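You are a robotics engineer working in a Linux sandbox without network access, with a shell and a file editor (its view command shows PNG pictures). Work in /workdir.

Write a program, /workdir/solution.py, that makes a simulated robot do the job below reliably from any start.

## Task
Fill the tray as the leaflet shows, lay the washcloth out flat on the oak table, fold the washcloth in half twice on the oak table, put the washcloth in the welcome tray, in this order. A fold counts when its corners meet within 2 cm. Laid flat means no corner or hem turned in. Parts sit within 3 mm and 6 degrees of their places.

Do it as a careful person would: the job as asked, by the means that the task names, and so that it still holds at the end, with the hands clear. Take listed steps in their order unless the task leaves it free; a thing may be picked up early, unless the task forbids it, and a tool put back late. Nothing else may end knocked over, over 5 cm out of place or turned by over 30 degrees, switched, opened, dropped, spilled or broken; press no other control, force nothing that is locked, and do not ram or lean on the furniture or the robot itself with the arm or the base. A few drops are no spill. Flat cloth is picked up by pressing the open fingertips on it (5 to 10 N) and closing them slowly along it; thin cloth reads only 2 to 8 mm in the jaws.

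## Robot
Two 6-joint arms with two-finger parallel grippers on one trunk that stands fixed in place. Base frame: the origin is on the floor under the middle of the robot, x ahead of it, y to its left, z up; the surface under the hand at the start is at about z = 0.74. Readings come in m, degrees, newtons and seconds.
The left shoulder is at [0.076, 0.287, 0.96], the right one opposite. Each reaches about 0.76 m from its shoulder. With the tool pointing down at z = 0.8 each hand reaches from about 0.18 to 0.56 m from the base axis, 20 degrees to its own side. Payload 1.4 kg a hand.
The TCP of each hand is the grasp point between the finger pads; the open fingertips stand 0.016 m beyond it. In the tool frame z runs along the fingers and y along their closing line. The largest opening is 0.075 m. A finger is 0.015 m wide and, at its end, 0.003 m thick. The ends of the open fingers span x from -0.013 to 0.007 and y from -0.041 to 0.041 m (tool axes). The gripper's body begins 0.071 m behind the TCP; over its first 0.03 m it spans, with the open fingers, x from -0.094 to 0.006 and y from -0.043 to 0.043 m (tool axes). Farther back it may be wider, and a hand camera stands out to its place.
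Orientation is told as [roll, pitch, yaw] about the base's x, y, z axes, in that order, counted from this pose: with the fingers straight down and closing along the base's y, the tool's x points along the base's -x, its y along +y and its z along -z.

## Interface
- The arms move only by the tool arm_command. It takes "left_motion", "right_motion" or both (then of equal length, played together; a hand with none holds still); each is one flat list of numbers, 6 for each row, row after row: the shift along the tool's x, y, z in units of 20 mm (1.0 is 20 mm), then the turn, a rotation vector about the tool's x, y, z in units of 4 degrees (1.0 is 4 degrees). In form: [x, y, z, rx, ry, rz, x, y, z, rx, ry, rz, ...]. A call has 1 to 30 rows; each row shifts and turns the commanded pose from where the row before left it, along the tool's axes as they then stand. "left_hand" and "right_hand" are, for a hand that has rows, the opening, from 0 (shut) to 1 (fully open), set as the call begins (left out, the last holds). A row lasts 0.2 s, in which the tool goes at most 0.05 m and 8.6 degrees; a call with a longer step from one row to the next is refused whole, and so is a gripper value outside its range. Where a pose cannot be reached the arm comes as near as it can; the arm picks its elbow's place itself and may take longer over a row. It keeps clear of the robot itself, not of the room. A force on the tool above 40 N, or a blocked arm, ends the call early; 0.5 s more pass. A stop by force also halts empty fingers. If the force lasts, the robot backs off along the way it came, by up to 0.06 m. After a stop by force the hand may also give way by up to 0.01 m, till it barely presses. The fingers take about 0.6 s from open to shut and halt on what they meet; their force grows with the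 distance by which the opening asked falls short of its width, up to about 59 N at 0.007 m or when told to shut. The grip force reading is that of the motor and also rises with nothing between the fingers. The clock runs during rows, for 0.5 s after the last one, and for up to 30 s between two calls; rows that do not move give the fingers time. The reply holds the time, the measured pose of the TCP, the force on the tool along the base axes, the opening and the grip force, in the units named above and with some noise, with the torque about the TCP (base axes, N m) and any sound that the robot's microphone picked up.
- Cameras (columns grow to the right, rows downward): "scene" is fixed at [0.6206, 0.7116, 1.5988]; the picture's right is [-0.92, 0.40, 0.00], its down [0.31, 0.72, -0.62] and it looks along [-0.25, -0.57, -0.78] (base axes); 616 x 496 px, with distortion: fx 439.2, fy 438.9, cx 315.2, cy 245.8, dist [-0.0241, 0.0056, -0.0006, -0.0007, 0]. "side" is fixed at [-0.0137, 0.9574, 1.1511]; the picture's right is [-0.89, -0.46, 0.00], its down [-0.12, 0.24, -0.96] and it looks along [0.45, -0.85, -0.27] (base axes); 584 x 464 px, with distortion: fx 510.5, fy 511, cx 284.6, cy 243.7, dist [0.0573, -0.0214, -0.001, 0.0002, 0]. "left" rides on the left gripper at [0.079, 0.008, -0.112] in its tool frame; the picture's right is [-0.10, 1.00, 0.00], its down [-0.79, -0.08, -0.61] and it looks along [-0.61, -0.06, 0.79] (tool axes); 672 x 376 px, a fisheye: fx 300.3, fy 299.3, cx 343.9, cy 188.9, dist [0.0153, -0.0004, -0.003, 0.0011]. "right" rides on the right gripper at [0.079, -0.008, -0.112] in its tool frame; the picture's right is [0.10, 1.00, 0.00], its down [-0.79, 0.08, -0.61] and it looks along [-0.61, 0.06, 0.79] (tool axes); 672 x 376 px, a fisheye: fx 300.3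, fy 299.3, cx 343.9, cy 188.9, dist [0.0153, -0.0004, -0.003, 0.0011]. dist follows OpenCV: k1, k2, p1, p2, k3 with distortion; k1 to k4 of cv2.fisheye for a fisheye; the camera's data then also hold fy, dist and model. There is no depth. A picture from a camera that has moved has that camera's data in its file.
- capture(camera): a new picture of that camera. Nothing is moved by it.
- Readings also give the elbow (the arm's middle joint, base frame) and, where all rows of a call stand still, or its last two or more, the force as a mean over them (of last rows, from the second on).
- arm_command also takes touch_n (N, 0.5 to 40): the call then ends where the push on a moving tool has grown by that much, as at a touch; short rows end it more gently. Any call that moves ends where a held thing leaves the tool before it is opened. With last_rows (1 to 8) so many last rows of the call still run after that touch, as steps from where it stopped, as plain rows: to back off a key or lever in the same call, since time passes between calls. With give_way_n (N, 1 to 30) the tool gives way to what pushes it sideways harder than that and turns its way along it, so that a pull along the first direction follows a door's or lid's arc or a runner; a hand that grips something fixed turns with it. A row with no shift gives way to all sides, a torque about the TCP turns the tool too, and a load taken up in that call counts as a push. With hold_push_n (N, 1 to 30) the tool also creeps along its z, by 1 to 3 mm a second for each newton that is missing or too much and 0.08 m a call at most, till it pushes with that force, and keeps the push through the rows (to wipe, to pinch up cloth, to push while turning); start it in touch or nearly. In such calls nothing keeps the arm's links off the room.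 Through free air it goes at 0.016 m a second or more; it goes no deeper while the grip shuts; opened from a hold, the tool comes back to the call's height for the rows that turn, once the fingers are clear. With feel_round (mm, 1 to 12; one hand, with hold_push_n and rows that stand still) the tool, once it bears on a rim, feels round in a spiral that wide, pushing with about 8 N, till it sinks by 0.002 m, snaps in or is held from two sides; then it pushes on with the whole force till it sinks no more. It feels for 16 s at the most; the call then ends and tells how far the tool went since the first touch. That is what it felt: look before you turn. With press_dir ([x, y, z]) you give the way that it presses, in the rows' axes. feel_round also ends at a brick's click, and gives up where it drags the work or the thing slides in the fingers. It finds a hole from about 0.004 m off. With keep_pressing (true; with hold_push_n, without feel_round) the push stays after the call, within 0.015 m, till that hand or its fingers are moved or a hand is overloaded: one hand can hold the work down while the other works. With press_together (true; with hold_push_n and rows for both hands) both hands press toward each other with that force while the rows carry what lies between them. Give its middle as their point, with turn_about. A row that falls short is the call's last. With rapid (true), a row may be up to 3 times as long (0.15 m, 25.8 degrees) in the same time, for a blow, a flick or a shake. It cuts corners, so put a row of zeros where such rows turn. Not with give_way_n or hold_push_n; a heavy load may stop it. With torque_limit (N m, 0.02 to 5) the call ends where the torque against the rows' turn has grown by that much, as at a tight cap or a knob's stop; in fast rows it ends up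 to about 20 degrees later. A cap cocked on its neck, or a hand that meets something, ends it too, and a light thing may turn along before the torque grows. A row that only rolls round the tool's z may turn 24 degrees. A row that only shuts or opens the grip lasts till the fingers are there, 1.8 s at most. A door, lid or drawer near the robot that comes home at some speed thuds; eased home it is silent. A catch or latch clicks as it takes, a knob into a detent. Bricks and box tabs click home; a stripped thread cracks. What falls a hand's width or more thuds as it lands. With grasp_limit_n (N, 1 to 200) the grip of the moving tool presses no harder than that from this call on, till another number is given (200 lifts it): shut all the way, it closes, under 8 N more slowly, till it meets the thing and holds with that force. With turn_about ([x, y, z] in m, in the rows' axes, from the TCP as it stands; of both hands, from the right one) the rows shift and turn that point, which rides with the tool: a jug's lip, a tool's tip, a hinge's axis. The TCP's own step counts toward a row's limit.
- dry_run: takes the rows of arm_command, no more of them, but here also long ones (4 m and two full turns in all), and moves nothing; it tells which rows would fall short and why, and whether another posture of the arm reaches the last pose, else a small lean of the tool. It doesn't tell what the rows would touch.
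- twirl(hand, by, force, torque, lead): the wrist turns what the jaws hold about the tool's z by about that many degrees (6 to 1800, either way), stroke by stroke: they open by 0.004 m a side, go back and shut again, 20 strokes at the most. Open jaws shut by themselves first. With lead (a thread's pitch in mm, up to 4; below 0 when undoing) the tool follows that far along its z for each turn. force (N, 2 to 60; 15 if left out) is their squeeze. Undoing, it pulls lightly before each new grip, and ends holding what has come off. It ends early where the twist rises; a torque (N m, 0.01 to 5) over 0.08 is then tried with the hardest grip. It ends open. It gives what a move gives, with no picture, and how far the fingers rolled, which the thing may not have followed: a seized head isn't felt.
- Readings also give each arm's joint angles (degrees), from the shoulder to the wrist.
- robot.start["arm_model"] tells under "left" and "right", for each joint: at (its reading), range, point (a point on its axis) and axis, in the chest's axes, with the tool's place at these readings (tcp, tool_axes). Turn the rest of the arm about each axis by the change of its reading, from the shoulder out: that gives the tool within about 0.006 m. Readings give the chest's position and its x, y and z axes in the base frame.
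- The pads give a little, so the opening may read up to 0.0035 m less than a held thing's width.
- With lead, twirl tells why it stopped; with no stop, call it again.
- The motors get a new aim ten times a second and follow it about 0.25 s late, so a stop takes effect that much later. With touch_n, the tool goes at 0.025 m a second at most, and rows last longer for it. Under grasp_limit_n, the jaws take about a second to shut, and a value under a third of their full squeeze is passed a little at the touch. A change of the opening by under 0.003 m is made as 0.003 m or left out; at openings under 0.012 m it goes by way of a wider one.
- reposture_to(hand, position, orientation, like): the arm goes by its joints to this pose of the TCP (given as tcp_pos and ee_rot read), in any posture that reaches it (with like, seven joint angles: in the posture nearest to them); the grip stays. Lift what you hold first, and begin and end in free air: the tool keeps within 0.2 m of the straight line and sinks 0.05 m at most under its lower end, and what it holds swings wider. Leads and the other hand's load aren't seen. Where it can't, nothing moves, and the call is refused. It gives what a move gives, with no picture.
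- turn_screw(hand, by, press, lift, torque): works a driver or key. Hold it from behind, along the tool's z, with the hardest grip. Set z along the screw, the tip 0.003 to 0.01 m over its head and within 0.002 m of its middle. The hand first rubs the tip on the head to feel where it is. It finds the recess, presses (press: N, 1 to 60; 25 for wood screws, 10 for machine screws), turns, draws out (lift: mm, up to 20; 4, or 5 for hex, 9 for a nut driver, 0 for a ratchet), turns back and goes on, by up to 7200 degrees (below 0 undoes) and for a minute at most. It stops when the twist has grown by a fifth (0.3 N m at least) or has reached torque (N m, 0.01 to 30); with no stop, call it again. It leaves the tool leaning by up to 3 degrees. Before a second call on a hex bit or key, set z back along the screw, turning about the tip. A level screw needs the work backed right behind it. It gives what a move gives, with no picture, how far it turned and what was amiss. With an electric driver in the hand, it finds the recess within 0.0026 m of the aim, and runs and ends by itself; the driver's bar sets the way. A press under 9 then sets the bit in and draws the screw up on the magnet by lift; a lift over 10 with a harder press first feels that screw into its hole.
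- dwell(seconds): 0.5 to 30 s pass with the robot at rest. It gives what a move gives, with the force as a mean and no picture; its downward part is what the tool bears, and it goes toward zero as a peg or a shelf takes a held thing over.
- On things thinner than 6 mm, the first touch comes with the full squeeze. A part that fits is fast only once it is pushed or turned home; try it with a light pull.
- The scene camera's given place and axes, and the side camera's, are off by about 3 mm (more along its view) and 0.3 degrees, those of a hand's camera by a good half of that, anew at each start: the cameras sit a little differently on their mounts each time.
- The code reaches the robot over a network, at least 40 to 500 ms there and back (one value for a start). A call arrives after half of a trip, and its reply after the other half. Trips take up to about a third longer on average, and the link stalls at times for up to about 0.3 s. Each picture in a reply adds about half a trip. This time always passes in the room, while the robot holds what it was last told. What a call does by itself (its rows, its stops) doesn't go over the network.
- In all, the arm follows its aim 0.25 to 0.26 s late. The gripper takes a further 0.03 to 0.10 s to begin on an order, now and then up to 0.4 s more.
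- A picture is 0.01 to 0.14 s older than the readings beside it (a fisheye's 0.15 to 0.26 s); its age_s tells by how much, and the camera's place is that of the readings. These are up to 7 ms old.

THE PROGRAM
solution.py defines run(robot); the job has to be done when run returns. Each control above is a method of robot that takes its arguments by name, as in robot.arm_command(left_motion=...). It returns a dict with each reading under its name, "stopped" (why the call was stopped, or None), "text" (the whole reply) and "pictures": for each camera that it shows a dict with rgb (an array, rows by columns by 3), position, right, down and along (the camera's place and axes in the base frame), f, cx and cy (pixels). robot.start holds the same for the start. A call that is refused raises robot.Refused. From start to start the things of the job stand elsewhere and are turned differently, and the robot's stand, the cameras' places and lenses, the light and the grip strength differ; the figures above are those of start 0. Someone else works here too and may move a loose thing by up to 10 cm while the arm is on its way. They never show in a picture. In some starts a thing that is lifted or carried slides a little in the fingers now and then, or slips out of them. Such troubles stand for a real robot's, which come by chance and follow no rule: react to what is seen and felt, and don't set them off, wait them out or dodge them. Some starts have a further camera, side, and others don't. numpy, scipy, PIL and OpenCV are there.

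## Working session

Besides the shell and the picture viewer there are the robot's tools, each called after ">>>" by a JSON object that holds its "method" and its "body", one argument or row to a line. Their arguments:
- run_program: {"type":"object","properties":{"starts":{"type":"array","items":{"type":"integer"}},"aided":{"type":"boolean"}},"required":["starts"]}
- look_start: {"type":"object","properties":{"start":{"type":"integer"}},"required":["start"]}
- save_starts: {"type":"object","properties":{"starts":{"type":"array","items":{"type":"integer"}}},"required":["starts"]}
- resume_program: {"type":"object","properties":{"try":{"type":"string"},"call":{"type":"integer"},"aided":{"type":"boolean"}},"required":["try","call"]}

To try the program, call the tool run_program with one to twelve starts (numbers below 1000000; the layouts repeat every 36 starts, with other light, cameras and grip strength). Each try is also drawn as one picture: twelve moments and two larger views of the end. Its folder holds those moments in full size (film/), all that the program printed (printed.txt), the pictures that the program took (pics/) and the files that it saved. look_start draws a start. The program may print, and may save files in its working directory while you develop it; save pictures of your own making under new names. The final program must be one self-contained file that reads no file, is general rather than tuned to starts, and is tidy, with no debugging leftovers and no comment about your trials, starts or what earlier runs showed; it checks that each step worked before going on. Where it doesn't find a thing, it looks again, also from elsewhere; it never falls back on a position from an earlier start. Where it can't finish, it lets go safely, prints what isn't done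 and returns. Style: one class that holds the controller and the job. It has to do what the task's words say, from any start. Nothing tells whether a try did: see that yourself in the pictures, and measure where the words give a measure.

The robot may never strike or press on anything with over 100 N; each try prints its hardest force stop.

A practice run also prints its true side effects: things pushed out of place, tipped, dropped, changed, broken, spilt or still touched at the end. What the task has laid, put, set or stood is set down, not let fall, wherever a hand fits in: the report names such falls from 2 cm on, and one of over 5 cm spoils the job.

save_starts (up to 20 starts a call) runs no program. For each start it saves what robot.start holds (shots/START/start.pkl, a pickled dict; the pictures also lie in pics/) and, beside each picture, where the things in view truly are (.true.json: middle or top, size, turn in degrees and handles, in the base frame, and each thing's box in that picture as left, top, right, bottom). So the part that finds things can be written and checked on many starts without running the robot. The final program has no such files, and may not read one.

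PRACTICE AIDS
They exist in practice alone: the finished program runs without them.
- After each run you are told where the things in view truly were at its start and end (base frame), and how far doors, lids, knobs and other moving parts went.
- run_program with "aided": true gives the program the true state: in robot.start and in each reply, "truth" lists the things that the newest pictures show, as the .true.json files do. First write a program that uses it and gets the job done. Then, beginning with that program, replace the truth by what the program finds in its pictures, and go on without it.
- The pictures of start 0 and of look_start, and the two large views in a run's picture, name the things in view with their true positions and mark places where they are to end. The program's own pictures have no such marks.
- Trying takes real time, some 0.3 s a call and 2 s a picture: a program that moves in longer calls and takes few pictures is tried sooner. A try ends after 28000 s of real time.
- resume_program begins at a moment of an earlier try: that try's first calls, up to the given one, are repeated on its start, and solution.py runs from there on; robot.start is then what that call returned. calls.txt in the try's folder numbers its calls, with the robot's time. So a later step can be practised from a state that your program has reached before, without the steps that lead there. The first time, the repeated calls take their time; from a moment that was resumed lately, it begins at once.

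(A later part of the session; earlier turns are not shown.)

```bash
cd /workdir/dev; cat src/g_parts.py
```

```text
    # ------------------------------------------------------------------ keeping track of the parts

    def note(self, name, place, axes):
        """Remember where a part rests."""
        balls = PARTS[name]["balls"]
        posts = [(x, y, r, z + r) for (x, y, z), r in zip(place + balls[:, :3] @ axes.T, balls[:, 3])]
        self.things[name] = dict(place=place, axes=axes, posts=posts)

    def middle(self, name):
        thing = self.things[name]
        return thing["place"] + thing["axes"] @ PARTS[name]["balls"][:, :3].mean(0)

    def surroundings(self):
        """Patches of the table round the tray."""
        return [self.patch(self.tray_points([x, y, 0]), half, TABLE + 0.02) for x, y, half in (
            (0.02, 0.27, (0.13, 0.15)), (0.2, 0.27, (0.11, 0.15)), (0.22, 0.05, (0.09, 0.15)),
            (0.17, -0.13, (0.14, 0.09)), (-0.06, -0.16, (0.14, 0.06)))]

    def survey(self):
        """Get the bearings, look round the tray and note all parts that can be made out."""
        views = self.get_bearings()
        self.find_site(views)
        views += [self.observe(HANDS, patch, 0.3, 15) for patch in self.surroundings()]
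        views = [view for view in views if view is not None]
        for name in PARTS:
            found = self.find(views, name)
            if found and found[2] > SURE:
                self.note(name, *found[:2])

    def search(self, name):
        """Find a part anew, standing or fallen: first about where it was, then all round the tray."""
        clues = [self.middle(name)] if name in self.things else self.clues
        self.clues, views = [], []
        self.things.pop(name, None)
        if "seat" in PARTS[name] and any(size((clue - self.seat(name)[0])[:2]) < 0.1 for clue in clues) and self.inspect_seat(name):
            return
        patches = [self.patch(clue, 0.11, TABLE + 0.02) for clue in clues * 2]
        for patch in patches + 2 * (self.surroundings() + [self.patch(self.tray, 0.14), self.patch((0.22, self.tray[1]), (0.06, 0.2))]):
            views.append(self.observe(HANDS, patch, 0.28, 15, views))
            views = [view for view in views if view is not None]
            found = self.find(views, name, True, clues)
            if found and found[2] > SURE / 2:
                for _ in range(1 + (name == "vase")):
                    closer = self.observe(HANDS, self.patch(found[0], 0.06, found[0][2] + 0.02), 0.22, 45, views[-1:], 1.0)
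                    views += [closer] * (closer is not None)
                found = self.find(views, name, True, clues)
                if found and found[2] > SURE:
                    return self.note(name, *found[:2])
        if "seat" not in PARTS[name] or not self.inspect_seat(name):
            raise RuntimeError(f"the {name} is not to be seen")

    def track(self, view, name, reach=12):
        """Correct a part's pose from a new picture; False if it is not about where it was."""
        thing = self.things[name]
        place, axes, match = self.fit_part([view], name, thing["place"], thing["axes"], self.resting(name, thing["axes"]),
                                           (reach, reach / 2, 4, 2.5, 2))
        if match > FAIR:
            self.note(name, spot(place, thing["place"][2]), turn(twist(axes @ thing["axes"].T) * UP) @ thing["axes"])
        return match > FAIR

    def track_tray(self, view, pivot, search=0.0):
        """Correct the tray's pose from a hand's picture, most exactly about a point of it; False if it does not match."""
        fit = self.fit_to_tray(view, search)
        if fit is None:
            return False
        change = view["axes"] @ fit["axes"].T
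        found = view["place"] + change @ (self.tray_points(pivot) - fit["place"])
        yaw = self.tray[2] + twist(change)[2]
        self.tray = np.r_[(found - turn([0, 0, yaw]) @ pivot)[:2], yaw]
        for name in self.seated:
            self.note(name, *self.seat(name))
        return True

    def refind_tray(self):
        """Look at the whole tray, which may have been moved."""
        views = []
        for _ in range(4):
            view = self.observe(HANDS, self.patch(self.tray, 0.17), 0.36, 15, views)
            if view is not None:
                views.append(view)
                if self.track_tray(view, np.zeros(3), 2):
                    return
                known, rough = self.tray, self.spot_tray(view)
                self.tray = known if rough is None else rough
                if self.track_tray(view, np.zeros(3), 4):
                    return
                self.tray = known
        raise RuntimeError("the tray cannot be made out")

    def seat(self, name):
        """The pose that a part is to have in the tray."""
        return self.tray_points(PARTS[name]["seat"]), turn([0, 0, self.tray[2] + np.pi / 2])

    # ------------------------------------------------------------------ planning grasps

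    def grasps(self, name, final):
        """Tool places and axes with which a part can be taken as it rests, its widths, the openings, and costs.

        A flower is held by its head for the vase and by its stem to be laid elsewhere. Skewed jaws turn a part as they shut.
        A way from which the camera has failed to see the part costs more.
        """
        part, place, axes = PARTS[name], self.things[name]["place"], self.things[name]["axes"]
        along, pitches = axes[:, 2], np.arange(-55, 46, 5)
        point, clear, options = place + (part["grip"] if along[2] > -0.9 else 0.011) * along, 0.003, []
        if part["square"]:
            points = place + part["mesh"].reshape(-1, 3) @ axes.T
            point, clear = spot(points.mean(0), points[:, 2].max() - 0.007), 0.012
            skews = [0] if final or name == "block" else (-22, -11, 0, 11, 22)
            for across, flip, skew in itertools.product(axes.T[abs(axes[2]) < 0.5], (90, -90), skews):
                opening = min(JAW, round(np.ptp(points @ toward(heading(across) + skew)) + 0.02, 3))
                options += [(point, facing(heading(across) + flip + skew, pitch), round(np.ptp(points @ across), 3), opening,
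                             abs(skew) / 15) for pitch in pitches]
        else:
            width = 0.041 if name == "flower" else 0.03
            yaws = range(0, 360, 10) if abs(along[2]) > 0.9 else heading(along) + np.array([0] if final else [0, 180])
            cost = name == "flower" and not final
            options = [(point, facing(yaw, pitch), width, width + 0.02, cost) for yaw in yaws for pitch in pitches]
            if abs(along[2]) < 0.9 and name != "flower" and not final:
                options += [(place + at * along, facing(yaw + skew, pitch), width, 0.05 + abs(skew) / 2000, 0.5 + abs(skew) / 10)
                            for at in (0.011, 0.024, 0.037) for yaw in yaws for skew in range(-30, 31, 15) for pitch in pitches]
        if name == "flower" and along[2] < 0.9 and not final:
            clear = 0.001
            for at, flip, pitch, roll in itertools.product((0.014, 0.024, 0.045), range(0, 360, 180 if along[2] > -0.9 else 90),
                                                           pitches[:-5], range(-45, 46, 15)):
                tool = turn(np.radians(roll) * along) @ facing(heading(along) + flip, pitch)
                rim = 0.022 * unit(along * (tool[:, 2] @ along) - tool[:, 2])
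                x, _, z = (((0.063 - at) * along + np.array([0 * rim, rim])) @ tool).T
                if (x > 0.012).all() or (x < 0.8 * z - 0.02).all() or (z > 0.022).all():
                    options += [(place + at * along, turn(np.radians(skew) * UP) @ tool, 0.005, 0.024 - abs(roll) / 15000,
                                 abs(roll) / 35 + abs(skew) / 30) for skew in range(-30, 31, 15)]
            for skew, pitch, roll in itertools.product(range(-30, 31, 15) if along[2] > -0.9 else [], range(-65, -34, 5), (-30, -15, 0, 15, 30)):
                tool = turn(np.radians(skew) * UP) @ turn(np.radians(roll) * along) @ facing(heading(along), pitch)
                back = turn(np.radians(skew) * UP) @ turn(np.radians(roll) * along) @ facing(heading(along) + 180, pitch)
                options += [(point + 0.004 * UP, axes, 0.041, 0.068, 3 + abs(skew) / 15 + abs(roll) / 30) for axes in (tool, back)]
                for side in (-1, 1):
                    tool = turn(np.radians(skew) * UP) @ facing(heading(along) + 90 * side, 0, -15 * side) @ turn([0, np.radians(pitch), 0])
                    options += [(point - 0.022 * tool[:, 2] + 0.002 * UP, tool, 0.005, 0.04, 3 + abs(skew) / 15)] * (roll == 0)
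        points, tools, widths, openings, costs = (np.array(column) for column in zip(*options))
        tips = (tools[:, 2, :1] * FINGER[:4, 0] + tools[:, 2, 2:] * FINGER[:4, 2]).min(1) - abs(tools[:, 2, 1]) * (openings / 2 + 0.003)
        back = np.clip((self.floor(self.middle(name)) + clear - points[:, 2] - tips) / -tools[:, 2, 2], 0, None)
        costs = costs + np.where(back < 0.012 + 0.003 * part["square"], 60 * back, np.inf)
        for middle, tool in self.blind:
            costs += 3 * ramp(size(tools[..., 0] - tool[:, 0]), 0.9, 0.4) * (size(middle - self.middle(name)) < 0.012)
        costs += abs(np.degrees(np.arcsin(tools[:, 2, 0])) + 25) / 60 * (abs(along[2]) > 0.9 or not final)
        return points - back[:, None] * tools[..., 2], tools, widths, openings, costs

    @staticmethod
    def retreat(tools):
        """The direction in which a tool comes to a grasp and leaves it."""
        return unit(0.35 * UP - tools[..., 2])

    def strain(self, hand, places, tools, opening, skip):
        """Cost of tool poses at the table, with the way there and up; infinite where they cannot be had."""
        shifts = np.stack([0 * places, 0.025 * self.retreat(tools), 0.05 * self.retreat(tools), 0 * places + 0.04 * UP])
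        q = self.joints_for(hand, places + shifts, np.broadcast_to(tools, (4,) + tools.shape))
        slack = self.slack(hand, q).min(0)
        cost = np.where(slack > 2.5, 1.5 * ramp(slack, 14, 2) ** 2 + (q[0, :, 4] - np.pi / 2) ** 2 + 0.1 * abs(q[0, :, 5]), np.inf)
        for width in np.unique(opening[np.isfinite(cost)]):
            some = np.isfinite(cost) & (opening == width)
            room = self.room(hand, q[:3, some], width, [*skip, "arm"], low=True).min(0)
            cost[some] += np.where(room > 0.001, 2 * ramp(room, 0.015, 0) ** 2, np.inf)
        return cost + 2 * ramp(tools[:, 2, 0], -0.7, -0.92)

    def plan(self, name, targets, hands=HANDS, final=False):
        """The easiest grasp that takes a part to one of these (place, axes, cost); None if none does."""
        place, axes = self.things[name]["place"], self.things[name]["axes"]
        places, tools, widths, openings, costs = self.grasps(name, final)
        ends, turns, extras = (np.array(column) for column in zip(*targets))
        changes, best, planting = turns @ axes.T, dict(cost=np.inf), name == "flower" and final
        for hand in hands:
            taking = costs + self.strain(hand, places, tools, openings, [name])
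            good = np.argsort(taking)[:min(250, np.isfinite(taking).sum())]
            if len(good):
                g, t = (index.ravel() for index in np.meshgrid(good, np.arange(len(targets))))
                there = ends[t] + (changes[t] @ (places[g] - place)[..., None])[..., 0]
                then = changes[t] @ tools[g]
                total = taking[g] + extras[t] + self.strain(hand, there, then, widths[g] + 2 * RELEASE * (1 + planting), [name] + ["vase"] * planting)
                if final:
                    total += ramp(abs(wrap(heading(then[:, :, 1].T) - 110)), 20, 120) * 4 + 4 * ramp(then[:, 2, 0], -0.25, 0.1)
                k = total.argmin()
                if total[k] < best["cost"]:
                    best = dict(cost=total[k], final=final, name=name, hand=hand, width=widths[g[k]], opening=openings[g[k]],
                                offset=(places[g[k]] - place) @ axes, tool=axes.T @ tools[g[k]], place=ends[t[k]], axes=turns[t[k]], then=then[k])
        return best if "hand" in best else None

    @staticmethod
    def turned(name, axes):
        """All axes of a part that count as the same as these."""
        if name == "soap":
            return [axes * signs for signs in ((1, 1, 1), (-1, -1, 1), (1, -1, -1), (-1, 1, -1))]
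        return [axes @ turn(np.radians(yaw) * UP) for yaw in range(0, 360, 10)]

    def plan_to_seat(self, name):
        place, axes = self.seat(name)
        flip = 0.024 * UP
        return self.plan(name, [(place + flip * (option[2, 2] < 0), option, 0) for option in self.turned(name, axes)], final=True)

    def plan_to_bay(self, name):
        """A plan that lays a part in the tray's bay, as near as can be to the way in which it is best taken for its seat."""
        part, now = PARTS[name], self.things[name]["axes"]
        local = part["mesh"].reshape(-1, 3)
        attitudes, targets = [now] + [np.eye(3)] * int(name != "flower" and now[2, 2] < 0.9), []
        if now[2, 2] < -0.9 and not part["square"]:
            attitudes = [turn(np.radians(105 if name == "flower" else 90) * toward(way)) @ now for way in range(0, 360, 30)]
        for x, y in itertools.product((-0.09, -0.045), (-0.045, 0.045, -0.155)):
            middle = self.tray_points([x, y, BAY_FLOOR * (y > -0.1)])
            if self.gap(middle, [name]) < 0.045:
                continue
            out = heading(middle - self.arm["right"]["base"])
            for axes, yaw in itertools.product(attitudes, range(0, 360, 15)):
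                axes = turn(np.radians(yaw) * UP) @ axes
                standing = axes[2, 2] > 0.9
                lengthwise = axes[:, 0 if part["square"] else 2]
                cost = abs(wrap(heading(lengthwise) - out - 90, 180)) / 15 * (lengthwise[2] < 0.9)
                cost += 3 * (not standing and name != "flower") + 5 * size(middle[:2] - self.arm["right"]["base"][:2]) + 3 * (y < -0.1)
                points = local @ axes.T
                targets.append((middle - spot((points.max(0) + points.min(0)) / 2, points[:, 2].min()), axes, cost))
        return self.plan(name, targets) if targets else None

    # ------------------------------------------------------------------ taking and setting down

    def clear_pose(self, hand, place, axes, way=UP, below=0.0):
        """The first pose along a way from this one in which the hand and its load are above the clutter."""
        for far in np.arange(0.05, 0.3, 0.01):
            there = place + far * way
            if there[2] - max(below, 0.03) > TABLE + CLUTTER + 0.005:
                tool = self.eased(hand, there, axes, JAW)
                if self.room(hand, self.joints_for(hand, there, tool), JAW, ["arm"]) > 0.01:
                    return there, tool
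        raise RuntimeError(f"no room over the table for the {hand} hand")

    def take(self, plan):
        """Grasp and lift a part as planned; False, with the hand clear again, if it is not where it was thought to be."""
        name, hand = plan["name"], plan["hand"]
< truncated lines 236-289 >
...."""
        return size(self.load["place"]) + 0.01

    def fit_load(self, views):
        """Pose of the held part in the room and its match, from its hand's picture and any others."""
        name, (place, tool) = self.load["name"], views[0]["tool"]
        found, axes = self.load_pose(place, tool)

        def fit(drop, shift, swing, slide, reaches):
            leeway = np.kron(np.eye(2), tool) * [shift, 0.0007, shift, swing / 2, swing, swing / 2]
            leeway[:3, 3:] = np.cross(leeway[3:, 3:].T, found + axes @ PARTS[name]["balls"][:, :3].mean(0) - place).T
            return self.fit_part(views, name, found - drop * UP, axes, np.c_[leeway, [0, 0, slide, 0, 0, 0]], reaches)

        if len(views) > 1:
            return fit(0, 0.004, 0.05, 0.005, (8, 6, 4, 2.5, 2))
        firm = fit(0, 0.001, 0.015, 0.001, (6, 4, 2.5, 2))
        slid = max((fit(drop, 0.001, 0.05, 0.005, (16, 10, 6, 4, 2.5, 2)) for drop in (0, 0.008, 0.016, -0.008)), key=lambda trial: trial[2])
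        return slid if slid[2] > firm[2] + 0.1 else firm

    def check_load(self, *views):
        """Correct the part's pose in the jaws, in which it may have slid."""
        load, (place, tool) = self.load, views[0]["tool"]
        found, axes, match = self.fit_load(views)
        if match < FAIR / len(views) or self.width(load["hand"]) < load["width"] / 2:
            raise RuntimeError(f"the {load['name']} has slipped")
        load["place"], load["axes"] = (found - place) @ tool, tool.T @ axes

    def tool_for(self, place, axes, tool):
        """The tool pose near these tool axes that gives the held part this pose; a round part keeps its spin."""
        held = tool @ self.load["axes"]
        if PARTS[self.load["name"]]["square"]:
            tool = axes @ self.load["axes"].T
        else:
            tool = turn(np.cross(held[:, 2], axes[:, 2])) @ tool
        return place - tool @ self.load["place"], tool

    def carry(self, hand, place, tool, watch=True):
        """Bring the held part over a pose of the tool, and see that it is still in the jaws."""
        self.travel(hand, self.joints_for(hand, *self.clear_pose(hand, place, tool, below=self.hang())), step=0.03, below=self.hang())
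        view = self.look(hand)
        if watch:
            self.check_load(view)
        return view

    def release(self, opening=0.0):
        """Open the jaws a little and take the hand away from what it held."""
        hand, name, width = self.load["hand"], self.load["name"], self.width(self.load["hand"])
        place, tool = self.pose(hand)
        self.note(name, *self.load_pose(place, tool))
        self.load = None
        self.busy.discard(hand)
        self.steer(hand, [(place + 0.3 * (self.goal(hand)[0] - place), tool)])
        self.hold_still([hand], 1, max(opening, width + 2 * RELEASE + 0.001))
        self.steer(hand, [(self.goal(hand)[0] + 0.045 * self.retreat(tool), tool)], 0.012)
        view = self.look(hand)
        self.rise(hand)
        return view

    def rise(self, hand):
        """Take an empty hand above the clutter."""
        if self.room(hand, self.joints(hand), skip=["arm"]) < 0.005:
            place, tool = self.goal(hand)
            self.steer(hand, [self.clear_pose(hand, place - 0.03 * UP, tool)])

    def withdraw(self, hands=HANDS):
        """Take empty hands above the clutter, by way of a step aside if they are in each other's way."""
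        for hand in hands:
            for _ in range(3):
                try:
                    self.rise(hand)
                    break
                except RuntimeError:
                    place, tool = self.goal(hand)
                    place = place + [0.015 * np.sign(0.4 - place[0]), -0.03 * self.arm[hand]["side"], 0.015]
                    self.move(hand, place, self.eased(hand, place, tool))

    def set_down(self, plan, watch=True):
        """Stand or lay the held part on a level face."""
        hand, name = plan["hand"], plan["name"]
        self.carry(hand, *self.tool_for(plan["place"], plan["axes"], plan["then"]), watch)
        place, tool = self.tool_for(plan["place"], plan["axes"], plan["then"])
        self.steer(hand, [(place + 0.03 * UP, tool), (place + 0.015 * UP, tool), (place + 0.006 * UP, tool)], 0.025)
        self.sink(hand, self.pose(hand)[0][2] - place[2] + 0.002)
        view = self.release()
        self.note(name, spot(self.things[name]["place"], plan["place"][2]), plan["axes"])
        self.track(view, name)

    def mouth(self, view, name):
        """Where a picture shows the opening of a part's seat; None if it does not."""
        point = self.tray_points(spot(PARTS[name]["seat"], PARTS[name]["rim"]))
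        if name == "flower":
            _, shift, depth = self.mark(view, "vase", *self.seat("vase"), 2.5 / size(point - view["place"]))
            return self.on_level(view, self.project(view, point) + shift, point[2]) if depth > MARKED else None
        fit = self.fit_to_tray(view, 1)
        return None if fit is None else self.on_level(view, self.project(fit, point), point[2])

    def line_up(self, helped):
        """Measure the held part against the opening under it, if helped also from the side; returns that opening."""
        hand, name = self.load["hand"], self.load["name"]
        view = self.look(hand)
        self.check_load(view)
        self.track_tray(view, spot(PARTS[name]["seat"], TRAY_TOP))
        mouth = self.mouth(view, name)
        if mouth is None:
            raise RuntimeError(f"the place of the {name} is not to be seen")
        side = helped and self.observe([OTHER[hand]], self.patch(mouth, 0.04, mouth[2] + 0.005), 0.2, 52, [view], 1.2)
        seen = self.mouth(side, name) if side else None
        if seen is not None:
            self.check_load(self.look(hand), dict(side, place=side["place"] + mouth - seen))
        return mouth

    def home_in(self, hand, place, tool, point):
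        """Come down to a pose, always from the same side so that the joints' friction repeats, until a point of the tool is there."""
        aside = 0.005 * toward(heading(place - self.arm[hand]["base"]) - 90 * self.arm[hand]["side"])
        aim = place - 0.001 * UP
        for _ in range(5):
            self.steer(hand, [(aim + 0.012 * UP + aside, tool), (aim + 0.005 * UP, tool), (aim, tool)], 0.02)
            there, axes = self.pose(hand)
            miss = place + tool @ point - there - axes @ point
            self.say("   miss", miss * 1000)
            if size(miss[:2]) < 0.0008 and abs(miss[2]) < 0.003:
                return
            aim = aim + miss

    def sink(self, hand, depth):
        place, tool = self.goal(hand)
        self.steer(hand, [(place - depth * UP, tool)], 0.005)

    def insert(self, plan):
        """Lower the held part into its seat and let go; a part that lands on the rim is lifted and lined up anew."""
        hand, name = plan["hand"], plan["name"]
        seat = np.array(PARTS[name]["seat"])
        rim, flip = spot(seat, PARTS[name]["rim"]), (plan["place"][2] - TABLE - seat[2]) * UP
        spin = turn([0, 0, -self.tray[2]]) @ plan["axes"]

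        def tool_at(point):
            return self.tool_for(point + flip, turn([0, 0, self.tray[2]]) @ spin, plan["then"])

        for _ in range(3):
            known = self.tray
            if not self.track_tray(self.carry(hand, *tool_at(self.tray_points(seat))), rim, 2):
                self.refind_tray()
            if size(self.tray[:2] - known[:2]) < 0.012:
                break
        mouth = self.tray_points(rim)
        for attempt, nearer in enumerate((1, 1.5, 3, -1, 0.5, 4.5)):
            self.steer(hand, [tool_at(mouth + 0.015 * UP)], 0.02)
            mouth = self.line_up(attempt > 0 or name in ("vase", "flower"))
            place, tool = tool_at(mouth + 0.004 * UP)
            place += nearer * (0.0005 if name == "flower" else 0.001) * unit(spot(tool[:, 0], 0))
            self.home_in(hand, place, tool, self.load["place"])
            self.sink(hand, self.pose(hand)[0][2] - place[2] + min(0.015, 0.005 + rim[2] - seat[2]))
            found, axes, match = self.fit_load([self.look(hand)])
            miss = found - flip - mouth
            self.say("insert", name, attempt, "at", miss * 1000, np.degrees(np.arccos(abs(axes[2, 2]))), match)
            if miss[2] < -0.0045 and size(miss[:2]) < 0.006 and abs(axes[2, 2]) > 0.98:
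                break
            self.sink(hand, -0.02)
            self.check_load(self.look(hand))
        else:
            raise RuntimeError(f"the {name} does not go into its place")
        bottom = tool_at(self.tray_points(seat))[0][2]
        for _ in range(2):
            if self.pose(hand)[0][2] > bottom + 0.001:
                self.sink(hand, self.pose(hand)[0][2] - bottom + 0.002)
        self.say("left", self.pose(hand)[0][2] - bottom)
        return self.release(plan["opening"] - 0.004 if name == "flower" else 0)

    def inspect_seat(self, name, view=None):
        """Look for a part in or on its seat, upright or cocked, from two sides unless a given picture shows it home."""
        place, axes = self.seat(name)
        if view is not None:
            self.note(name, *self.fit_part([view], name, place, axes, self.resting(name, axes, 0.001, 0.003), (14, 8, 4, 2.5, 2))[:2])
            if name != "flower" and self.sits(name) and self.shows([view], name, **self.things[name]):
                return True
            self.note(name, place, axes)
        views = []
        for slant in (55, 25):
            views.append(self.observe(HANDS, self.patch(place, 0.05, TABLE + 0.05), 0.2, slant, views, 1.0))
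            views = [self.fit_to_tray(view, 1) or view for view in views if view is not None]
        mouth = spot(place, TABLE + PARTS[name]["rim"])
        starts = [(place, axes), (mouth, axes)] + [
            (place if name == "flower" else mouth - 0.004 * UP, turn(lean * toward(way)) @ axes)
            for lean in ((0.1,) if name == "flower" else (0.25, 0.5)) for way in range(0, 360, 45)]
        trials = [self.fit_part(views, name, *start, self.resting(name, axes, 0.002, 0.004), (14, 8, 4, 2.5, 2)) for start in starts]
        found = max(trials, key=lambda trial: trial[2] + 0.05 * (trial is trials[0]))
        self.say("inspect", name, found[2], (found[0] - place) * 1000, np.degrees(np.arccos(found[1][2, 2])))
        self.things.pop(name, None)
        if self.shows(views, name, *found[:2]):
            self.note(name, *found[:2])
        return name in self.things

    def shows(self, views, name, place, axes, **_):
        """Whether pictures bear out a pose of a part."""
        if name == "vase" and max((self.mark(view, name, place, axes, 4)[2] for view in views), default=0) < MARKED:
            return False
        return self.fit_part(views, name, place, axes, self.resting(name, axes) / 10, (2,))[2] > FAIR

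    def sits(self, name):
        """Whether a part was last seen in its seat."""
        place, axes = self.seat(name)
        thing = self.things[name]
        off = self.middle(name) - place - axes @ PARTS[name]["balls"][:, :3].mean(0)
        return size(off[:2]) < 0.004 and abs(off[2]) < 0.005 and abs(thing["axes"][2, 2]) > np.cos(np.radians(5))

    def recover(self):
        """After a mishap: put back whatever is still held, and take the hands clear of the table."""
        if self.load:
            hand, origin = self.load["hand"], self.load["origin"]
            self.clues = [self.pose(hand)[0], origin["place"]]
            if self.width(hand) > max(self.load["width"] / 2, 0.001):
                try:
                    self.sink(hand, -np.clip(TABLE + CLUTTER + self.hang() - self.goal(hand)[0][2], 0, None))
                    self.set_down(origin, watch=False)
                except RuntimeError:
                    if self.load:
                        place, axes = self.load_pose(*self.goal(hand))
                        height = (place + PARTS[self.load["name"]]["mesh"] @ axes.T)[..., 2].min() - self.floor(place)
                        self.move(hand, self.goal(hand)[0] - max(height - 0.002, 0.001) * UP, step=0.008)
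                        self.release()
        self.load = None
        self.busy.clear()
        self.withdraw()

    def choose(self, name, earlier=()):
        """The next plan for a part: to its seat if that is easy once the earlier parts are seated, else to the bay."""
        things = dict(self.things)
        for other in earlier:
            self.note(other, *self.seat(other))
        direct = self.plan_to_seat(name)
        self.things = things
        if direct is not None and direct["cost"] < (5 if self.floor(self.middle(name)) > TABLE else 2.5):
            return direct
        return self.plan_to_bay(name) or direct

    def fill(self, name, earlier=()):
        """Get a part into its seat; while earlier parts are to come first, only to where they will not be in its way."""
        sure = name in self.things
        for attempt in range(self.patience):
            with self.attempt(self.recover):
                if not sure:
                    if attempt:
                        self.uncover(name)
                    self.search(name)
                if self.sits(name):
                    self.seated.append(name)
                    return self.note(name, *self.seat(name))
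                plan, sure = self.choose(name, earlier), False
                if earlier and (plan is None or plan["final"]):
                    return
                if plan is None:
                    self.say("no plan", name)
                    break
                self.say("plan", name, plan["final"], plan["hand"], plan["cost"], "pitch", np.degrees(np.arcsin(plan["then"][2, 0])), "yaw", heading(-plan["then"][:, 0]))
                if not self.take(plan):
                    continue
                if plan["final"]:
                    sure = self.inspect_seat(name, self.insert(plan))
                    self.clues = [self.seat(name)[0]] * (not sure)
                else:
                    self.set_down(plan)
                    sure = True
        if not earlier:
            raise RuntimeError(f"the {name} is not in its place")

    def check_tray(self):
        """See that the parts sit in the tray, and seat again those that do not; the flower tells for the vase too."""
        self.refind_tray()
        view = self.observe(HANDS, self.patch(self.tray_points([0.1, 0, 0]), (0.04, 0.09), TABLE + 0.05), 0.25, 35)
        view = view and (self.fit_to_tray(view, 1) or view)
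        for name in ORDER:
            if name != "vase":
                self.seated.remove(name)
                self.inspect_seat(name, view)
                self.fill(name)

    def fill_tray(self):
        """Seat all parts in the leaflet's order, having first fetched those that would be hard to take later."""
        self.survey()
        for k in range(len(ORDER) - 1, 0, -1):
            self.fill(ORDER[k], ORDER[:k])
        for name in ORDER:
            self.fill(name)
```

```bash
cd /workdir/dev; sed -n 232,292p src/g_parts.py; cat src/i_job.py
```

```text
    def take(self, plan):
        """Grasp and lift a part as planned; False, with the hand clear again, if it is not where it was thought to be."""
        name, hand = plan["name"], plan["hand"]

        def grasp():
            thing = self.things[name]
            return thing["place"] + thing["axes"] @ plan["offset"], thing["axes"] @ plan["tool"]

        planned, tool = grasp()
        way = self.retreat(tool)
        self.park(OTHER[hand])
        self.travel(hand, self.joints_for(hand, *self.clear_pose(hand, planned, tool, way)), plan["opening"])
        for stations, step in (([0.045], 0.02), ([0.01, 0], 0.015)):
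            if not self.track(self.look(hand), name) or size(grasp()[0] - planned) > 0.015:
                self.blind.append((self.middle(name), tool))
                self.rise(hand)
                return False
            place, tool = grasp()
            self.steer(hand, [(place + far * way, tool) for far in stations], step)
        self.settle(hand, place, tool, 0.0015, 2)
        self.hold_still([hand], 2, 0.0, grasp_limit_n=12 if name == "flower" else 45)
        place, tool = self.pose(hand)
        self.squeeze(name, place, tool)
        thing = self.things[name]
        leeway = self.resting(name, thing["axes"], 0.0015) * [1, 1, 3, 1, 1, 0.3]
        found, axes, match = self.fit_part([self.look(hand)], name, thing["place"], thing["axes"], leeway, (8, 6, 4, 2.5, 2))
        if match < FAIR:
            found, axes = thing["place"], thing["axes"]
        self.load = dict(name=name, hand=hand, width=self.width(hand), place=(found - place) @ tool, axes=tool.T @ axes,
                         origin=dict(name=name, hand=hand, place=spot(found, thing["place"][2]), axes=axes, then=tool))
        self.busy.add(hand)
        if not max(plan["width"] - 0.008, 0.001) < self.width(hand) < plan["width"] + 0.007:
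            self.release(plan["opening"])
            return False
        place, tool = self.goal(hand)
        self.steer(hand, [(place + 0.035 * UP, tool)], 0.012)
        self.steer(hand, [self.clear_pose(hand, place, tool, below=self.hang())], 0.02)
        del self.things[name]
        return True

    def squeeze(self, name, place, tool):
        """Note a part where shut jaws leave it: square to them and midway between them."""
        found, axes, across = self.things[name]["place"], self.things[name]["axes"], tool[:, 1]
        level = [axis for axis in (axes.T if PARTS[name]["square"] else axes.T[2:]) if abs(axis[2]) < 0.5]
        if level:
            along = min(level + [np.cross(UP, level[0])], key=lambda axis: abs(unit(axis) @ across))
            spin = turn(-np.arctan(along @ across / (np.cross(UP, along) @ across)) * UP)
            found, axes = place + spin @ (found - place), spin @ axes
        centre = found + axes[:, 2] * (PARTS[name]["grip"] if name == "flower" else PARTS[name]["balls"][:, 2].mean())
        self.note(name, found - spot(across, 0) * ((centre - place) @ across) / size(across[:2]) ** 2, axes)

    def load_pose(self, place, tool):
        """Pose of the held part for a pose of the tool."""
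        return place + tool @ self.load["place"], tool @ self.load["axes"]

    def hang(self):
        """How far the held part reaches from the TCP."""
        return size(self.load["place"]) + 0.01

    def fit_load(self, views):

    # ------------------------------------------------------------------ the job

    def see_block(self):
        """The flower block as it now stands; None if it is nowhere to be seen."""
        if "block" in self.things:
            view = self.observe(HANDS, self.patch(self.middle("block"), 0.05), 0.25, 20)
            if view and self.track(view, "block"):
                return self.things["block"]
        with contextlib.suppress(RuntimeError):
            self.search("block")
        return self.things.get("block")

    def move_block(self, places, axes):
        """See to it that the flower block stands on one of these spots, turned as given."""
        for _ in range(self.patience // 2):
            block = self.see_block()
            if block is None:
                break
            turned = min((block["axes"] @ turn(k * np.pi / 2 * UP) for k in range(4)), key=lambda option: size(twist(option @ axes.T)))
            self.note("block", block["place"], turned)
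            self.say("block", (block["place"] - places[size(places - block["place"]).argmin()]) * 1000, np.degrees(twist(turned @ axes.T)[2]))
            if size(places - block["place"]).min() < 0.025 and size(twist(turned @ axes.T)) < np.radians(15):
                return
            plan = self.plan("block", [(place, axes, 0) for place in places])
            if plan is None:
                break
            with self.attempt(self.recover):
                if self.take(plan):
                    self.set_down(plan)
        raise RuntimeError("the flower block is not where it should be")

    def clear_site(self):
        """Note where the flower block stands, and set it aside if the cloth needs its place."""
        self.block = self.see_block()
        if self.block:
            x, y, _ = self.block["place"] - self.site
            if x < CLOTH / 2 + 0.033 and abs(y) < CLOTH / 2 + 0.06:
                self.move_block(self.tray_points([[0.21, 0.04, 0], [0.21, -0.04, 0], [0.1, -0.165, 0], [0, -0.165, 0]]), self.block["axes"])

    def tidy_up(self):
        """Put the flower block back, see that the tray is still filled, and take the hands away."""
        if self.block:
            self.move_block(self.block["place"][None], self.block["axes"])
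        self.check_tray()
        for hand in HANDS:
            self.park(hand)

    def work(self):
        """Do the steps in their order; after one that fails, let go and tell what is left."""
        steps = [("filling the tray", self.fill_tray), ("making room for the washcloth", self.clear_site),
                 ("flattening and folding the washcloth", self.fold_twice), ("putting it in the tray", self.stow), ("tidying up", self.tidy_up)]
        for k, (_, step) in enumerate(steps):
            try:
                step()
            except RuntimeError as trouble:
                with contextlib.suppress(RuntimeError):
                    self.recover() if self.load or k < 2 else self.abandon_cloth()
                print(f"Stopped, as {trouble}. Not done:", ", ".join(name for name, _ in steps[k:]))
                return
        print("The tray is filled and holds the folded washcloth.")


def run(robot):
    Housekeeper(robot).work()
```

```bash
cd /workdir/dev; cat src/c_sight.py src/e_reach.py
```

```text
    # ------------------------------------------------------------------ cameras

    @staticmethod
    def given_axes(picture):
        return Rotation.from_matrix(np.array([picture["right"], picture["down"], picture["along"]]).T).as_matrix()

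    def camera_pose(self, hand, place, axes):
        offset, facing_axes = self.mount[hand]
        return place + axes @ offset, axes @ facing_axes

    def view_of(self, camera, picture):
        """A picture with its camera's true pose and a mask of the pixels that show the room."""
        view = dict(picture, camera=camera, place=np.array(picture["position"]), axes=self.given_axes(picture))
        view["free"] = np.ones(picture["rgb"].shape[:2], bool)
        if camera in HANDS:
            offset, facing_axes = self.mount[camera]
            tool_axes = view["axes"] @ facing_axes.T
            view["q"] = self.solve(camera, view["place"] - tool_axes @ offset, tool_axes)
            view["tool"] = self.true_pose(camera, view["q"])
            view["place"], view["axes"] = self.camera_pose(camera, *view["tool"])
            view["free"] = self.free_pixels(camera, view.setdefault("width", self.width(camera)))
        return view

    def look(self, camera):
        return self.view_of(camera, self.robot.capture(camera=camera)["pictures"][camera])

    def free_pixels(self, hand, width):
        """Pixels of a hand's camera that lie inside its lens circle and beside its gripper."""
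        lens = self.robot.start["pictures"][hand]
        view = dict(lens, place=self.mount[hand][0], axes=self.mount[hand][1])
        free = np.zeros(lens["rgb"].shape[:2], np.uint8)
        cv2.circle(free, (int(lens["cx"]), int(lens["cy"])), 322, 1, -1)
        blade = np.array([[0.007, 0.004, 0.014], [0.009, 0.008, -0.02], [0.010, 0.026, -0.06], [0.010, 0.029, -0.072],
                          [-0.07, 0.02, -0.072], [-0.07, 0, -0.07], [-0.02, 0, 0], [-0.007, 0, 0.016], [0.005, 0, 0.017]])
        for side in (-1, 1):
            outline = self.project(view, (blade + [0, width / 2, 0]) * [1, side, 1])
            cv2.fillPoly(free, [np.round(outline).astype(np.int32)], 0)
        cv2.rectangle(free, (150, 272), (550, free.shape[0]), 0, -1)
        return cv2.erode(free, np.ones((9, 9), np.uint8)) > 0

    @staticmethod
    def project(view, points):
        """Pixels of points in the room."""
        local = (np.asarray(points, float) - view["place"]) @ view["axes"]
        x, y, z, k = local[..., 0], local[..., 1], local[..., 2], view["dist"]
        if view["model"] == "fisheye":
            r = np.hypot(x, y) + 1e-12
            angle = np.arctan2(r, z)
            a2 = angle * angle
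            scale = angle * (1 + a2 * (k[0] + a2 * (k[1] + a2 * (k[2] + a2 * k[3])))) / r
            x, y = x * scale, y * scale
        else:
            x, y = x / np.maximum(z, 1e-3), y / np.maximum(z, 1e-3)
            r2 = np.minimum(x * x + y * y, 2)
            scale = 1 + r2 * (k[0] + r2 * (k[1] + r2 * k[4]))
            x, y = (x * scale + 2 * k[2] * x * y + k[3] * (r2 + 2 * x * x),
                    y * scale + k[2] * (r2 + 2 * y * y) + 2 * k[3] * x * y)
        return np.stack([view["f"] * x + view["cx"], view["fy"] * y + view["cy"]], -1)

    @staticmethod
    def rays(view, pixels):
        """Unit directions in the room of pixels."""
        flat = np.asarray(pixels, float).reshape(-1, 1, 2)
        lens = np.array([[view["f"], 0, view["cx"]], [0, view["fy"], view["cy"]], [0, 0, 1]])
        undo = cv2.fisheye.undistortPoints if view["model"] == "fisheye" else cv2.undistortPoints
        plane = undo(flat, lens, np.array(view["dist"], float))[:, 0]
        return (unit(np.c_[plane, np.ones(len(plane))]) @ view["axes"].T).reshape(np.shape(pixels)[:-1] + (3,))

    def on_level(self, view, pixels, z):
        """Points at height z that pixels show."""
        rays = self.rays(view, pixels)
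        return view["place"] + rays * ((z - view["place"][2]) / np.minimum(rays[..., 2:], -1e-3))

    @staticmethod
    def sample(image, pixels):
        """Interpolated values of an image at pixels of any shape; zero outside it."""
        shape = pixels.shape[:-1]
        flat = pixels.reshape(-1, 2).astype(np.float32)
        grid = np.resize(flat, (-(-len(flat) // 1024), 1024, 2))
        values = cv2.remap(image.astype(np.float32, copy=False), grid, None, cv2.INTER_LINEAR)
        return values.reshape((-1,) + image.shape[2:])[:len(flat)].reshape(shape + image.shape[2:])

    @staticmethod
    def clear(view, pixels):
        """Which of these pixels show the room."""
        limit = np.array(view["free"].shape[::-1]) - 1
        column, row = np.moveaxis(np.clip(np.round(pixels), 0, limit).astype(int), -1, 0)
        return view["free"][row, column] & ((pixels >= 0) & (pixels <= limit)).all(-1)

    @staticmethod
    def level_grid(low, high, z, cell):
        """Points of a level raster; the first index runs along x, the second along y."""
        x, y = np.meshgrid(np.arange(low[0], high[0], cell), np.arange(low[1], high[1], cell), indexing="ij")
        return np.stack([x, y, np.full_like(x, z)], -1)

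    def tints(self, view):
        """Per pixel: redness, blueness and brightness, as logarithms relative to the oak."""
        if "tints" not in view:
            log = np.log(cv2.GaussianBlur(view["rgb"].astype(np.float32), (0, 0), 0.7) + 6)
            tints = np.dstack([log[..., 0] - log[..., 1], log[..., 2] - log[..., 1], log[..., 1]])
            pixels = self.project(view, self.level_grid((0.25, -0.45), (0.7, 0.6), TABLE, 0.01))
            found = self.sample(tints, pixels)[self.clear(view, pixels)]
            oak = found[(abs(found[:, 0] - 0.17) < 0.17) & (abs(found[:, 1] + 0.32) < 0.2) & (found[:, 2] > 4)]
            known = self.oak.setdefault(view["camera"], [])
            if len(oak) > 100:
                known.append(np.median(oak[oak[:, 2] >= np.percentile(oak[:, 2], 40)], 0))
            view["tints"] = tints - np.median(known or [(0.17, -0.3, 5.2)], 0).astype(np.float32)
        return view["tints"]

    # ------------------------------------------------------------------ the tray, and the arms' flaws

    def tray_points(self, local, tray=None):
        """Points of the tray's frame in the room."""
        x, y, yaw = self.tray if tray is None else tray
        return np.asarray(local, float) @ turn([0, 0, yaw]).T + [x, y, TABLE]

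    def tray_local(self, points):
        """Points of the room in the tray's frame."""
        return (points - self.tray_points([0, 0, 0])) @ turn([0, 0, self.tray[2]])

    @staticmethod
    def tray_edges():
        """Points on the edges of the tray's top, their directions off the top, and which are its outline."""
        points, normals, outer = [], [], []
        for (middle, half_x, half_y), sign, step in (((0, 0.1497, 0.1046), 1, 0.006), (BAY, -1, 0.006), (RECESS, -1, 0.004)):
            for nx, ny in ((1, 0), (-1, 0), (0, 1), (0, -1)):
                run = half_y if nx else half_x
                for t in np.linspace(0.004 - run, run - 0.004, int(2 * run / step)):
                    points.append([middle + nx * half_x + abs(ny) * t, ny * half_y + abs(nx) * t, TRAY_TOP])
                    normals.append([sign * nx, sign * ny, 0])
                    outer.append(sign > 0)
        for y, out in itertools.product(HOLE_Y, toward(np.arange(24) * 15.0)):
            points.append(HOLE_R * out + [HOLE_X, y, TRAY_TOP])
            normals.append(-out)
            outer.append(False)
        return np.array(points), np.array(normals, float), np.array(outer)

    @staticmethod
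    def slopes(view, blur):
        """Gradients of brightness and of redness, relative to the local level."""
        image = cv2.GaussianBlur(view["rgb"].astype(np.float32), (0, 0), blur)
        level = cv2.GaussianBlur(image, (0, 0), 6) + 8
        slope = np.stack([cv2.Sobel(image, cv2.CV_32F, 1, 0), cv2.Sobel(image, cv2.CV_32F, 0, 1)], -2) / (8 * level[..., None, :])
        return [slope @ np.float32(mix) * view["free"][..., None] for mix in ([0.4, 0.45, 0.15], [1.3, -1.7, -0.1])]

    def edge_pixels(self, view, points, normals, tangents):
        """Pixels of edge points and the unit normals of those edges in the picture."""
        pixels = self.project(view, points)
        along = self.project(view, points + 1e-3 * tangents) - pixels
        across = unit(along[:, ::-1] * [1, -1])
        off = self.project(view, points + 1e-3 * normals) - pixels
        return pixels, across * np.sign((off * across).sum(1))[:, None]

    @staticmethod
    def peaks(response, offsets):
        """Offset and strength of the best ridge in each column; strength 0 where it lies at an end."""
        best = (response * np.exp(-0.5 * (offsets[:, None] / offsets[-1]) ** 2)).argmax(0)
        height = response[best, np.arange(response.shape[1])]
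        weight = np.clip(response - 0.6 * height, 0, None) * (abs(offsets[:, None] - offsets[best]) <= 1.5)
        inside = (best > 0) & (best < len(offsets) - 1)
        return (weight * offsets[:, None]).sum(0) / (weight.sum(0) + 1e-9), height * inside

    def fit_to_tray(self, view, search=0.0, leeway=(0.015, 0.1)):
        """The camera pose under which the tray's edges match the picture, or None.

        search is how many degrees to hunt around first; leeway is the trust in the given pose (m, rad).
        """
        local, normals, outer = self.tray_edges()
        points, normals = self.tray_points(local), normals @ turn([0, 0, self.tray[2]]).T
        tangents = np.cross(normals, UP)
        against_table = outer & (((view["place"] - points) * normals).sum(1) < 0.01)
        fit = dict(view)

        def response(slopes, pixels, across):
            bright, red = (-(self.sample(slope, pixels) * across).sum(-1) for slope in slopes)
            return np.where(against_table, red, bright)

        if search:
            slopes, best = self.slopes(view, 2.0), -np.inf
            angles = np.radians(np.arange(-search, search + 0.1, 0.5))
            for roll in np.radians(np.arange(-(search // 3), search // 3 + 1) * 2):
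                trial = dict(view, axes=view["axes"] @ turn([0, 0, roll]))
                pixels, across = self.edge_pixels(trial, points, normals, tangents)
                du, dv = ((self.project(dict(trial, axes=trial["axes"] @ turn(d)), points) - pixels) / 0.01
                          for d in ([0.01, 0, 0], [0, 0.01, 0]))
                shifted = pixels + angles[:, None, None, None] * du + angles[:, None, None] * dv
                score = np.tanh(response(slopes, shifted, across) / 0.05).sum(-1)
                if score.max() > best:
                    i, j = np.unravel_index(score.argmax(), score.shape)
                    best, fit["axes"] = score.max(), trial["axes"] @ turn([angles[i], angles[j], 0])
        slopes = self.slopes(view, 0.8)
        prior = np.diag(np.repeat(leeway, 3) ** -2.0)
        for reach in (7, 5, 4, 3, 2.5, 2, 2):
            pixels, across = self.edge_pixels(fit, points, normals, tangents)
            offsets = np.arange(-reach, reach + 0.01, 0.25)
            miss, strength = self.peaks(response(slopes, pixels + offsets[:, None, None] * across, across), offsets)
            seen = self.clear(view, pixels)
            usable = seen & (strength > 0.025)
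            effect = np.stack([((self.project(dict(fit, place=fit["place"] + d[:3], axes=turn(d[3:]) @ fit["axes"]), points)
                                 - pixels) * across).sum(1) / 1e-4 for d in np.eye(6) * 1e-4], 1)
            drift = np.r_[fit["place"] - view["place"], twist(fit["axes"] @ view["axes"].T)]
            weight = usable * 2.0
            for _ in range(6):
                information = effect.T @ (effect * weight[:, None])
                change = np.linalg.solve(information + prior, effect.T @ (weight * miss) - prior @ drift)
                rest = miss - effect @ change
                weight = 2 * usable / (1 + (4 * rest / reach) ** 2)
            fit["place"], fit["axes"] = fit["place"] + change[:3], turn(change[3:]) @ fit["axes"]
        fit["information"], fit["matched"], fit["seen"] = information, (usable & (abs(rest) < 1)).sum(), seen.sum()
        return fit if fit["matched"] > max(70, 0.45 * fit["seen"]) else None

    def spot_tray(self, view):
        """Rough x, y and yaw of the tray from its colour and its dark holes, or None."""
        cell = 0.005
        grid = self.level_grid((0.1, -0.65), (0.85, 0.35), TABLE + TRAY_TOP, cell)
        pixels = self.project(view, grid)
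        red, blue, bright = np.moveaxis(self.sample(self.tints(view), pixels), -1, 0)
        seen = self.clear(view, pixels)
        teak = (red > 0.16) & (red < 0.62) & (blue < -0.03) & (bright > -1.7)
        oak = (abs(red) < 0.1) & (abs(blue) < 0.15) & (bright > -0.6)
        x, y = np.meshgrid(np.arange(-44, 45) * cell, np.arange(-44, 45) * cell, indexing="ij")
        best = (0.3, None)
        for yaw in np.radians(np.arange(-30, 31, 3)):
            beyond = np.maximum(abs(x * np.cos(yaw) + y * np.sin(yaw)) - TRAY_HALF[0], abs(y * np.cos(yaw) - x * np.sin(yaw)) - TRAY_HALF[1])
            inside, ring = np.float32(beyond < 0), np.float32((beyond > 0.005) & (beyond < 0.035))
            score = (cv2.filter2D(np.float32(teak & seen) - np.float32(oak & seen), -1, inside / inside.sum())
                     + cv2.filter2D(np.float32(oak & seen) - np.float32(teak & seen), -1, 0.5 * ring / ring.sum()))
            if score.max() > best[0]:
                best = score.max(), np.r_[grid.reshape(-1, 3)[score.argmax(), :2], yaw]
        return best[1]

    def learn_from(self, view, search=0.0):
        """Fit a hand's picture to the tray and keep it for the calibration."""
        fit = self.fit_to_tray(view, search)
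        if fit is not None:
            spread = 4 * np.linalg.inv(fit["information"] + np.eye(6)) + np.diag([0.0005] * 3 + [0.0012] * 3) ** 2
            frame = turn([0, 0, self.tray[2]])
            self.sightings.append(dict(
                hand=view["camera"], q=view["q"], place=frame.T @ (fit["place"] - self.tray_points([0, 0, 0])),
                axes=frame.T @ fit["axes"], weight=np.linalg.cholesky(np.linalg.inv(spread)).T))
        return fit

    def calibrate(self):
        """The flaws of both arms and the tray's pose that best explain all sightings of the tray."""
        count = len(FLAW_MEAN)
        groups = {hand: {key: np.array([s[key] for s in self.sightings if s["hand"] == hand])
                         for key in ("q", "place", "axes", "weight")} for hand in HANDS}

        def residuals(x):
            parts = [x[3:]]
            for k, (hand, group) in enumerate(groups.items()):
                if len(group["q"]):
                    flaw = FLAW_MEAN + FLAW_SPREAD * x[3 + k * count:3 + (k + 1) * count]
                    place, axes = self.camera_pose(hand, *self.true_pose(hand, group["q"], flaw))
                    seen_axes = turn([0, 0, x[2]]) @ group["axes"]
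                    miss = np.c_[self.tray_points(group["place"], x[:3]) - place, twist(seen_axes @ axes.transpose(0, 2, 1))]
                    parts.append((group["weight"] @ miss[..., None]).ravel())
            return np.concatenate(parts)

        start = np.concatenate([self.tray] + [(self.flaw[hand] - FLAW_MEAN) / FLAW_SPREAD for hand in HANDS])
        scale = np.r_[0.005, 0.005, 0.01, np.ones(2 * count)]
        x = optimize.least_squares(residuals, start, x_scale=scale, loss="soft_l1", f_scale=2.5, max_nfev=12).x
        self.tray = x[:3]
        for k, hand in enumerate(HANDS):
            self.flaw[hand] = FLAW_MEAN + FLAW_SPREAD * x[3 + k * count:3 + (k + 1) * count]

    def eased(self, hand, place, axes, width=0.02, skip=("arm",)):
        """The least tilt of these tool axes with which a hand is comfortable at a place."""
        tilts = np.array([lean * toward(way) for lean in range(0, 76, 5) for way in range(0, 360, 30)])
        options = turn(np.radians(tilts)) @ axes
        q = self.joints_for(hand, np.asarray(place, float), options)
        room = self.room(hand, q, width, skip, low=True)
        cost = size(tilts) + 4 * np.clip(10 - self.slack(hand, q), 0, None) + 15 * ramp(room, 0.015, 0.005) + 1000 * (room < 0.005)
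        return options[cost.argmin()]

    def bearing(self, hand, q, force):
        """Joint aims with which the tool, held up at these readings, pushes with this force."""
        tips = [place + TIP * axes[..., 2] for place, axes, *_ in (self.chain(hand, q), self.chain(hand, q + 1e-4 * np.eye(6)))]
        return q + (tips[1] - tips[0]) @ force / 1e-4 / STIFFNESS
```

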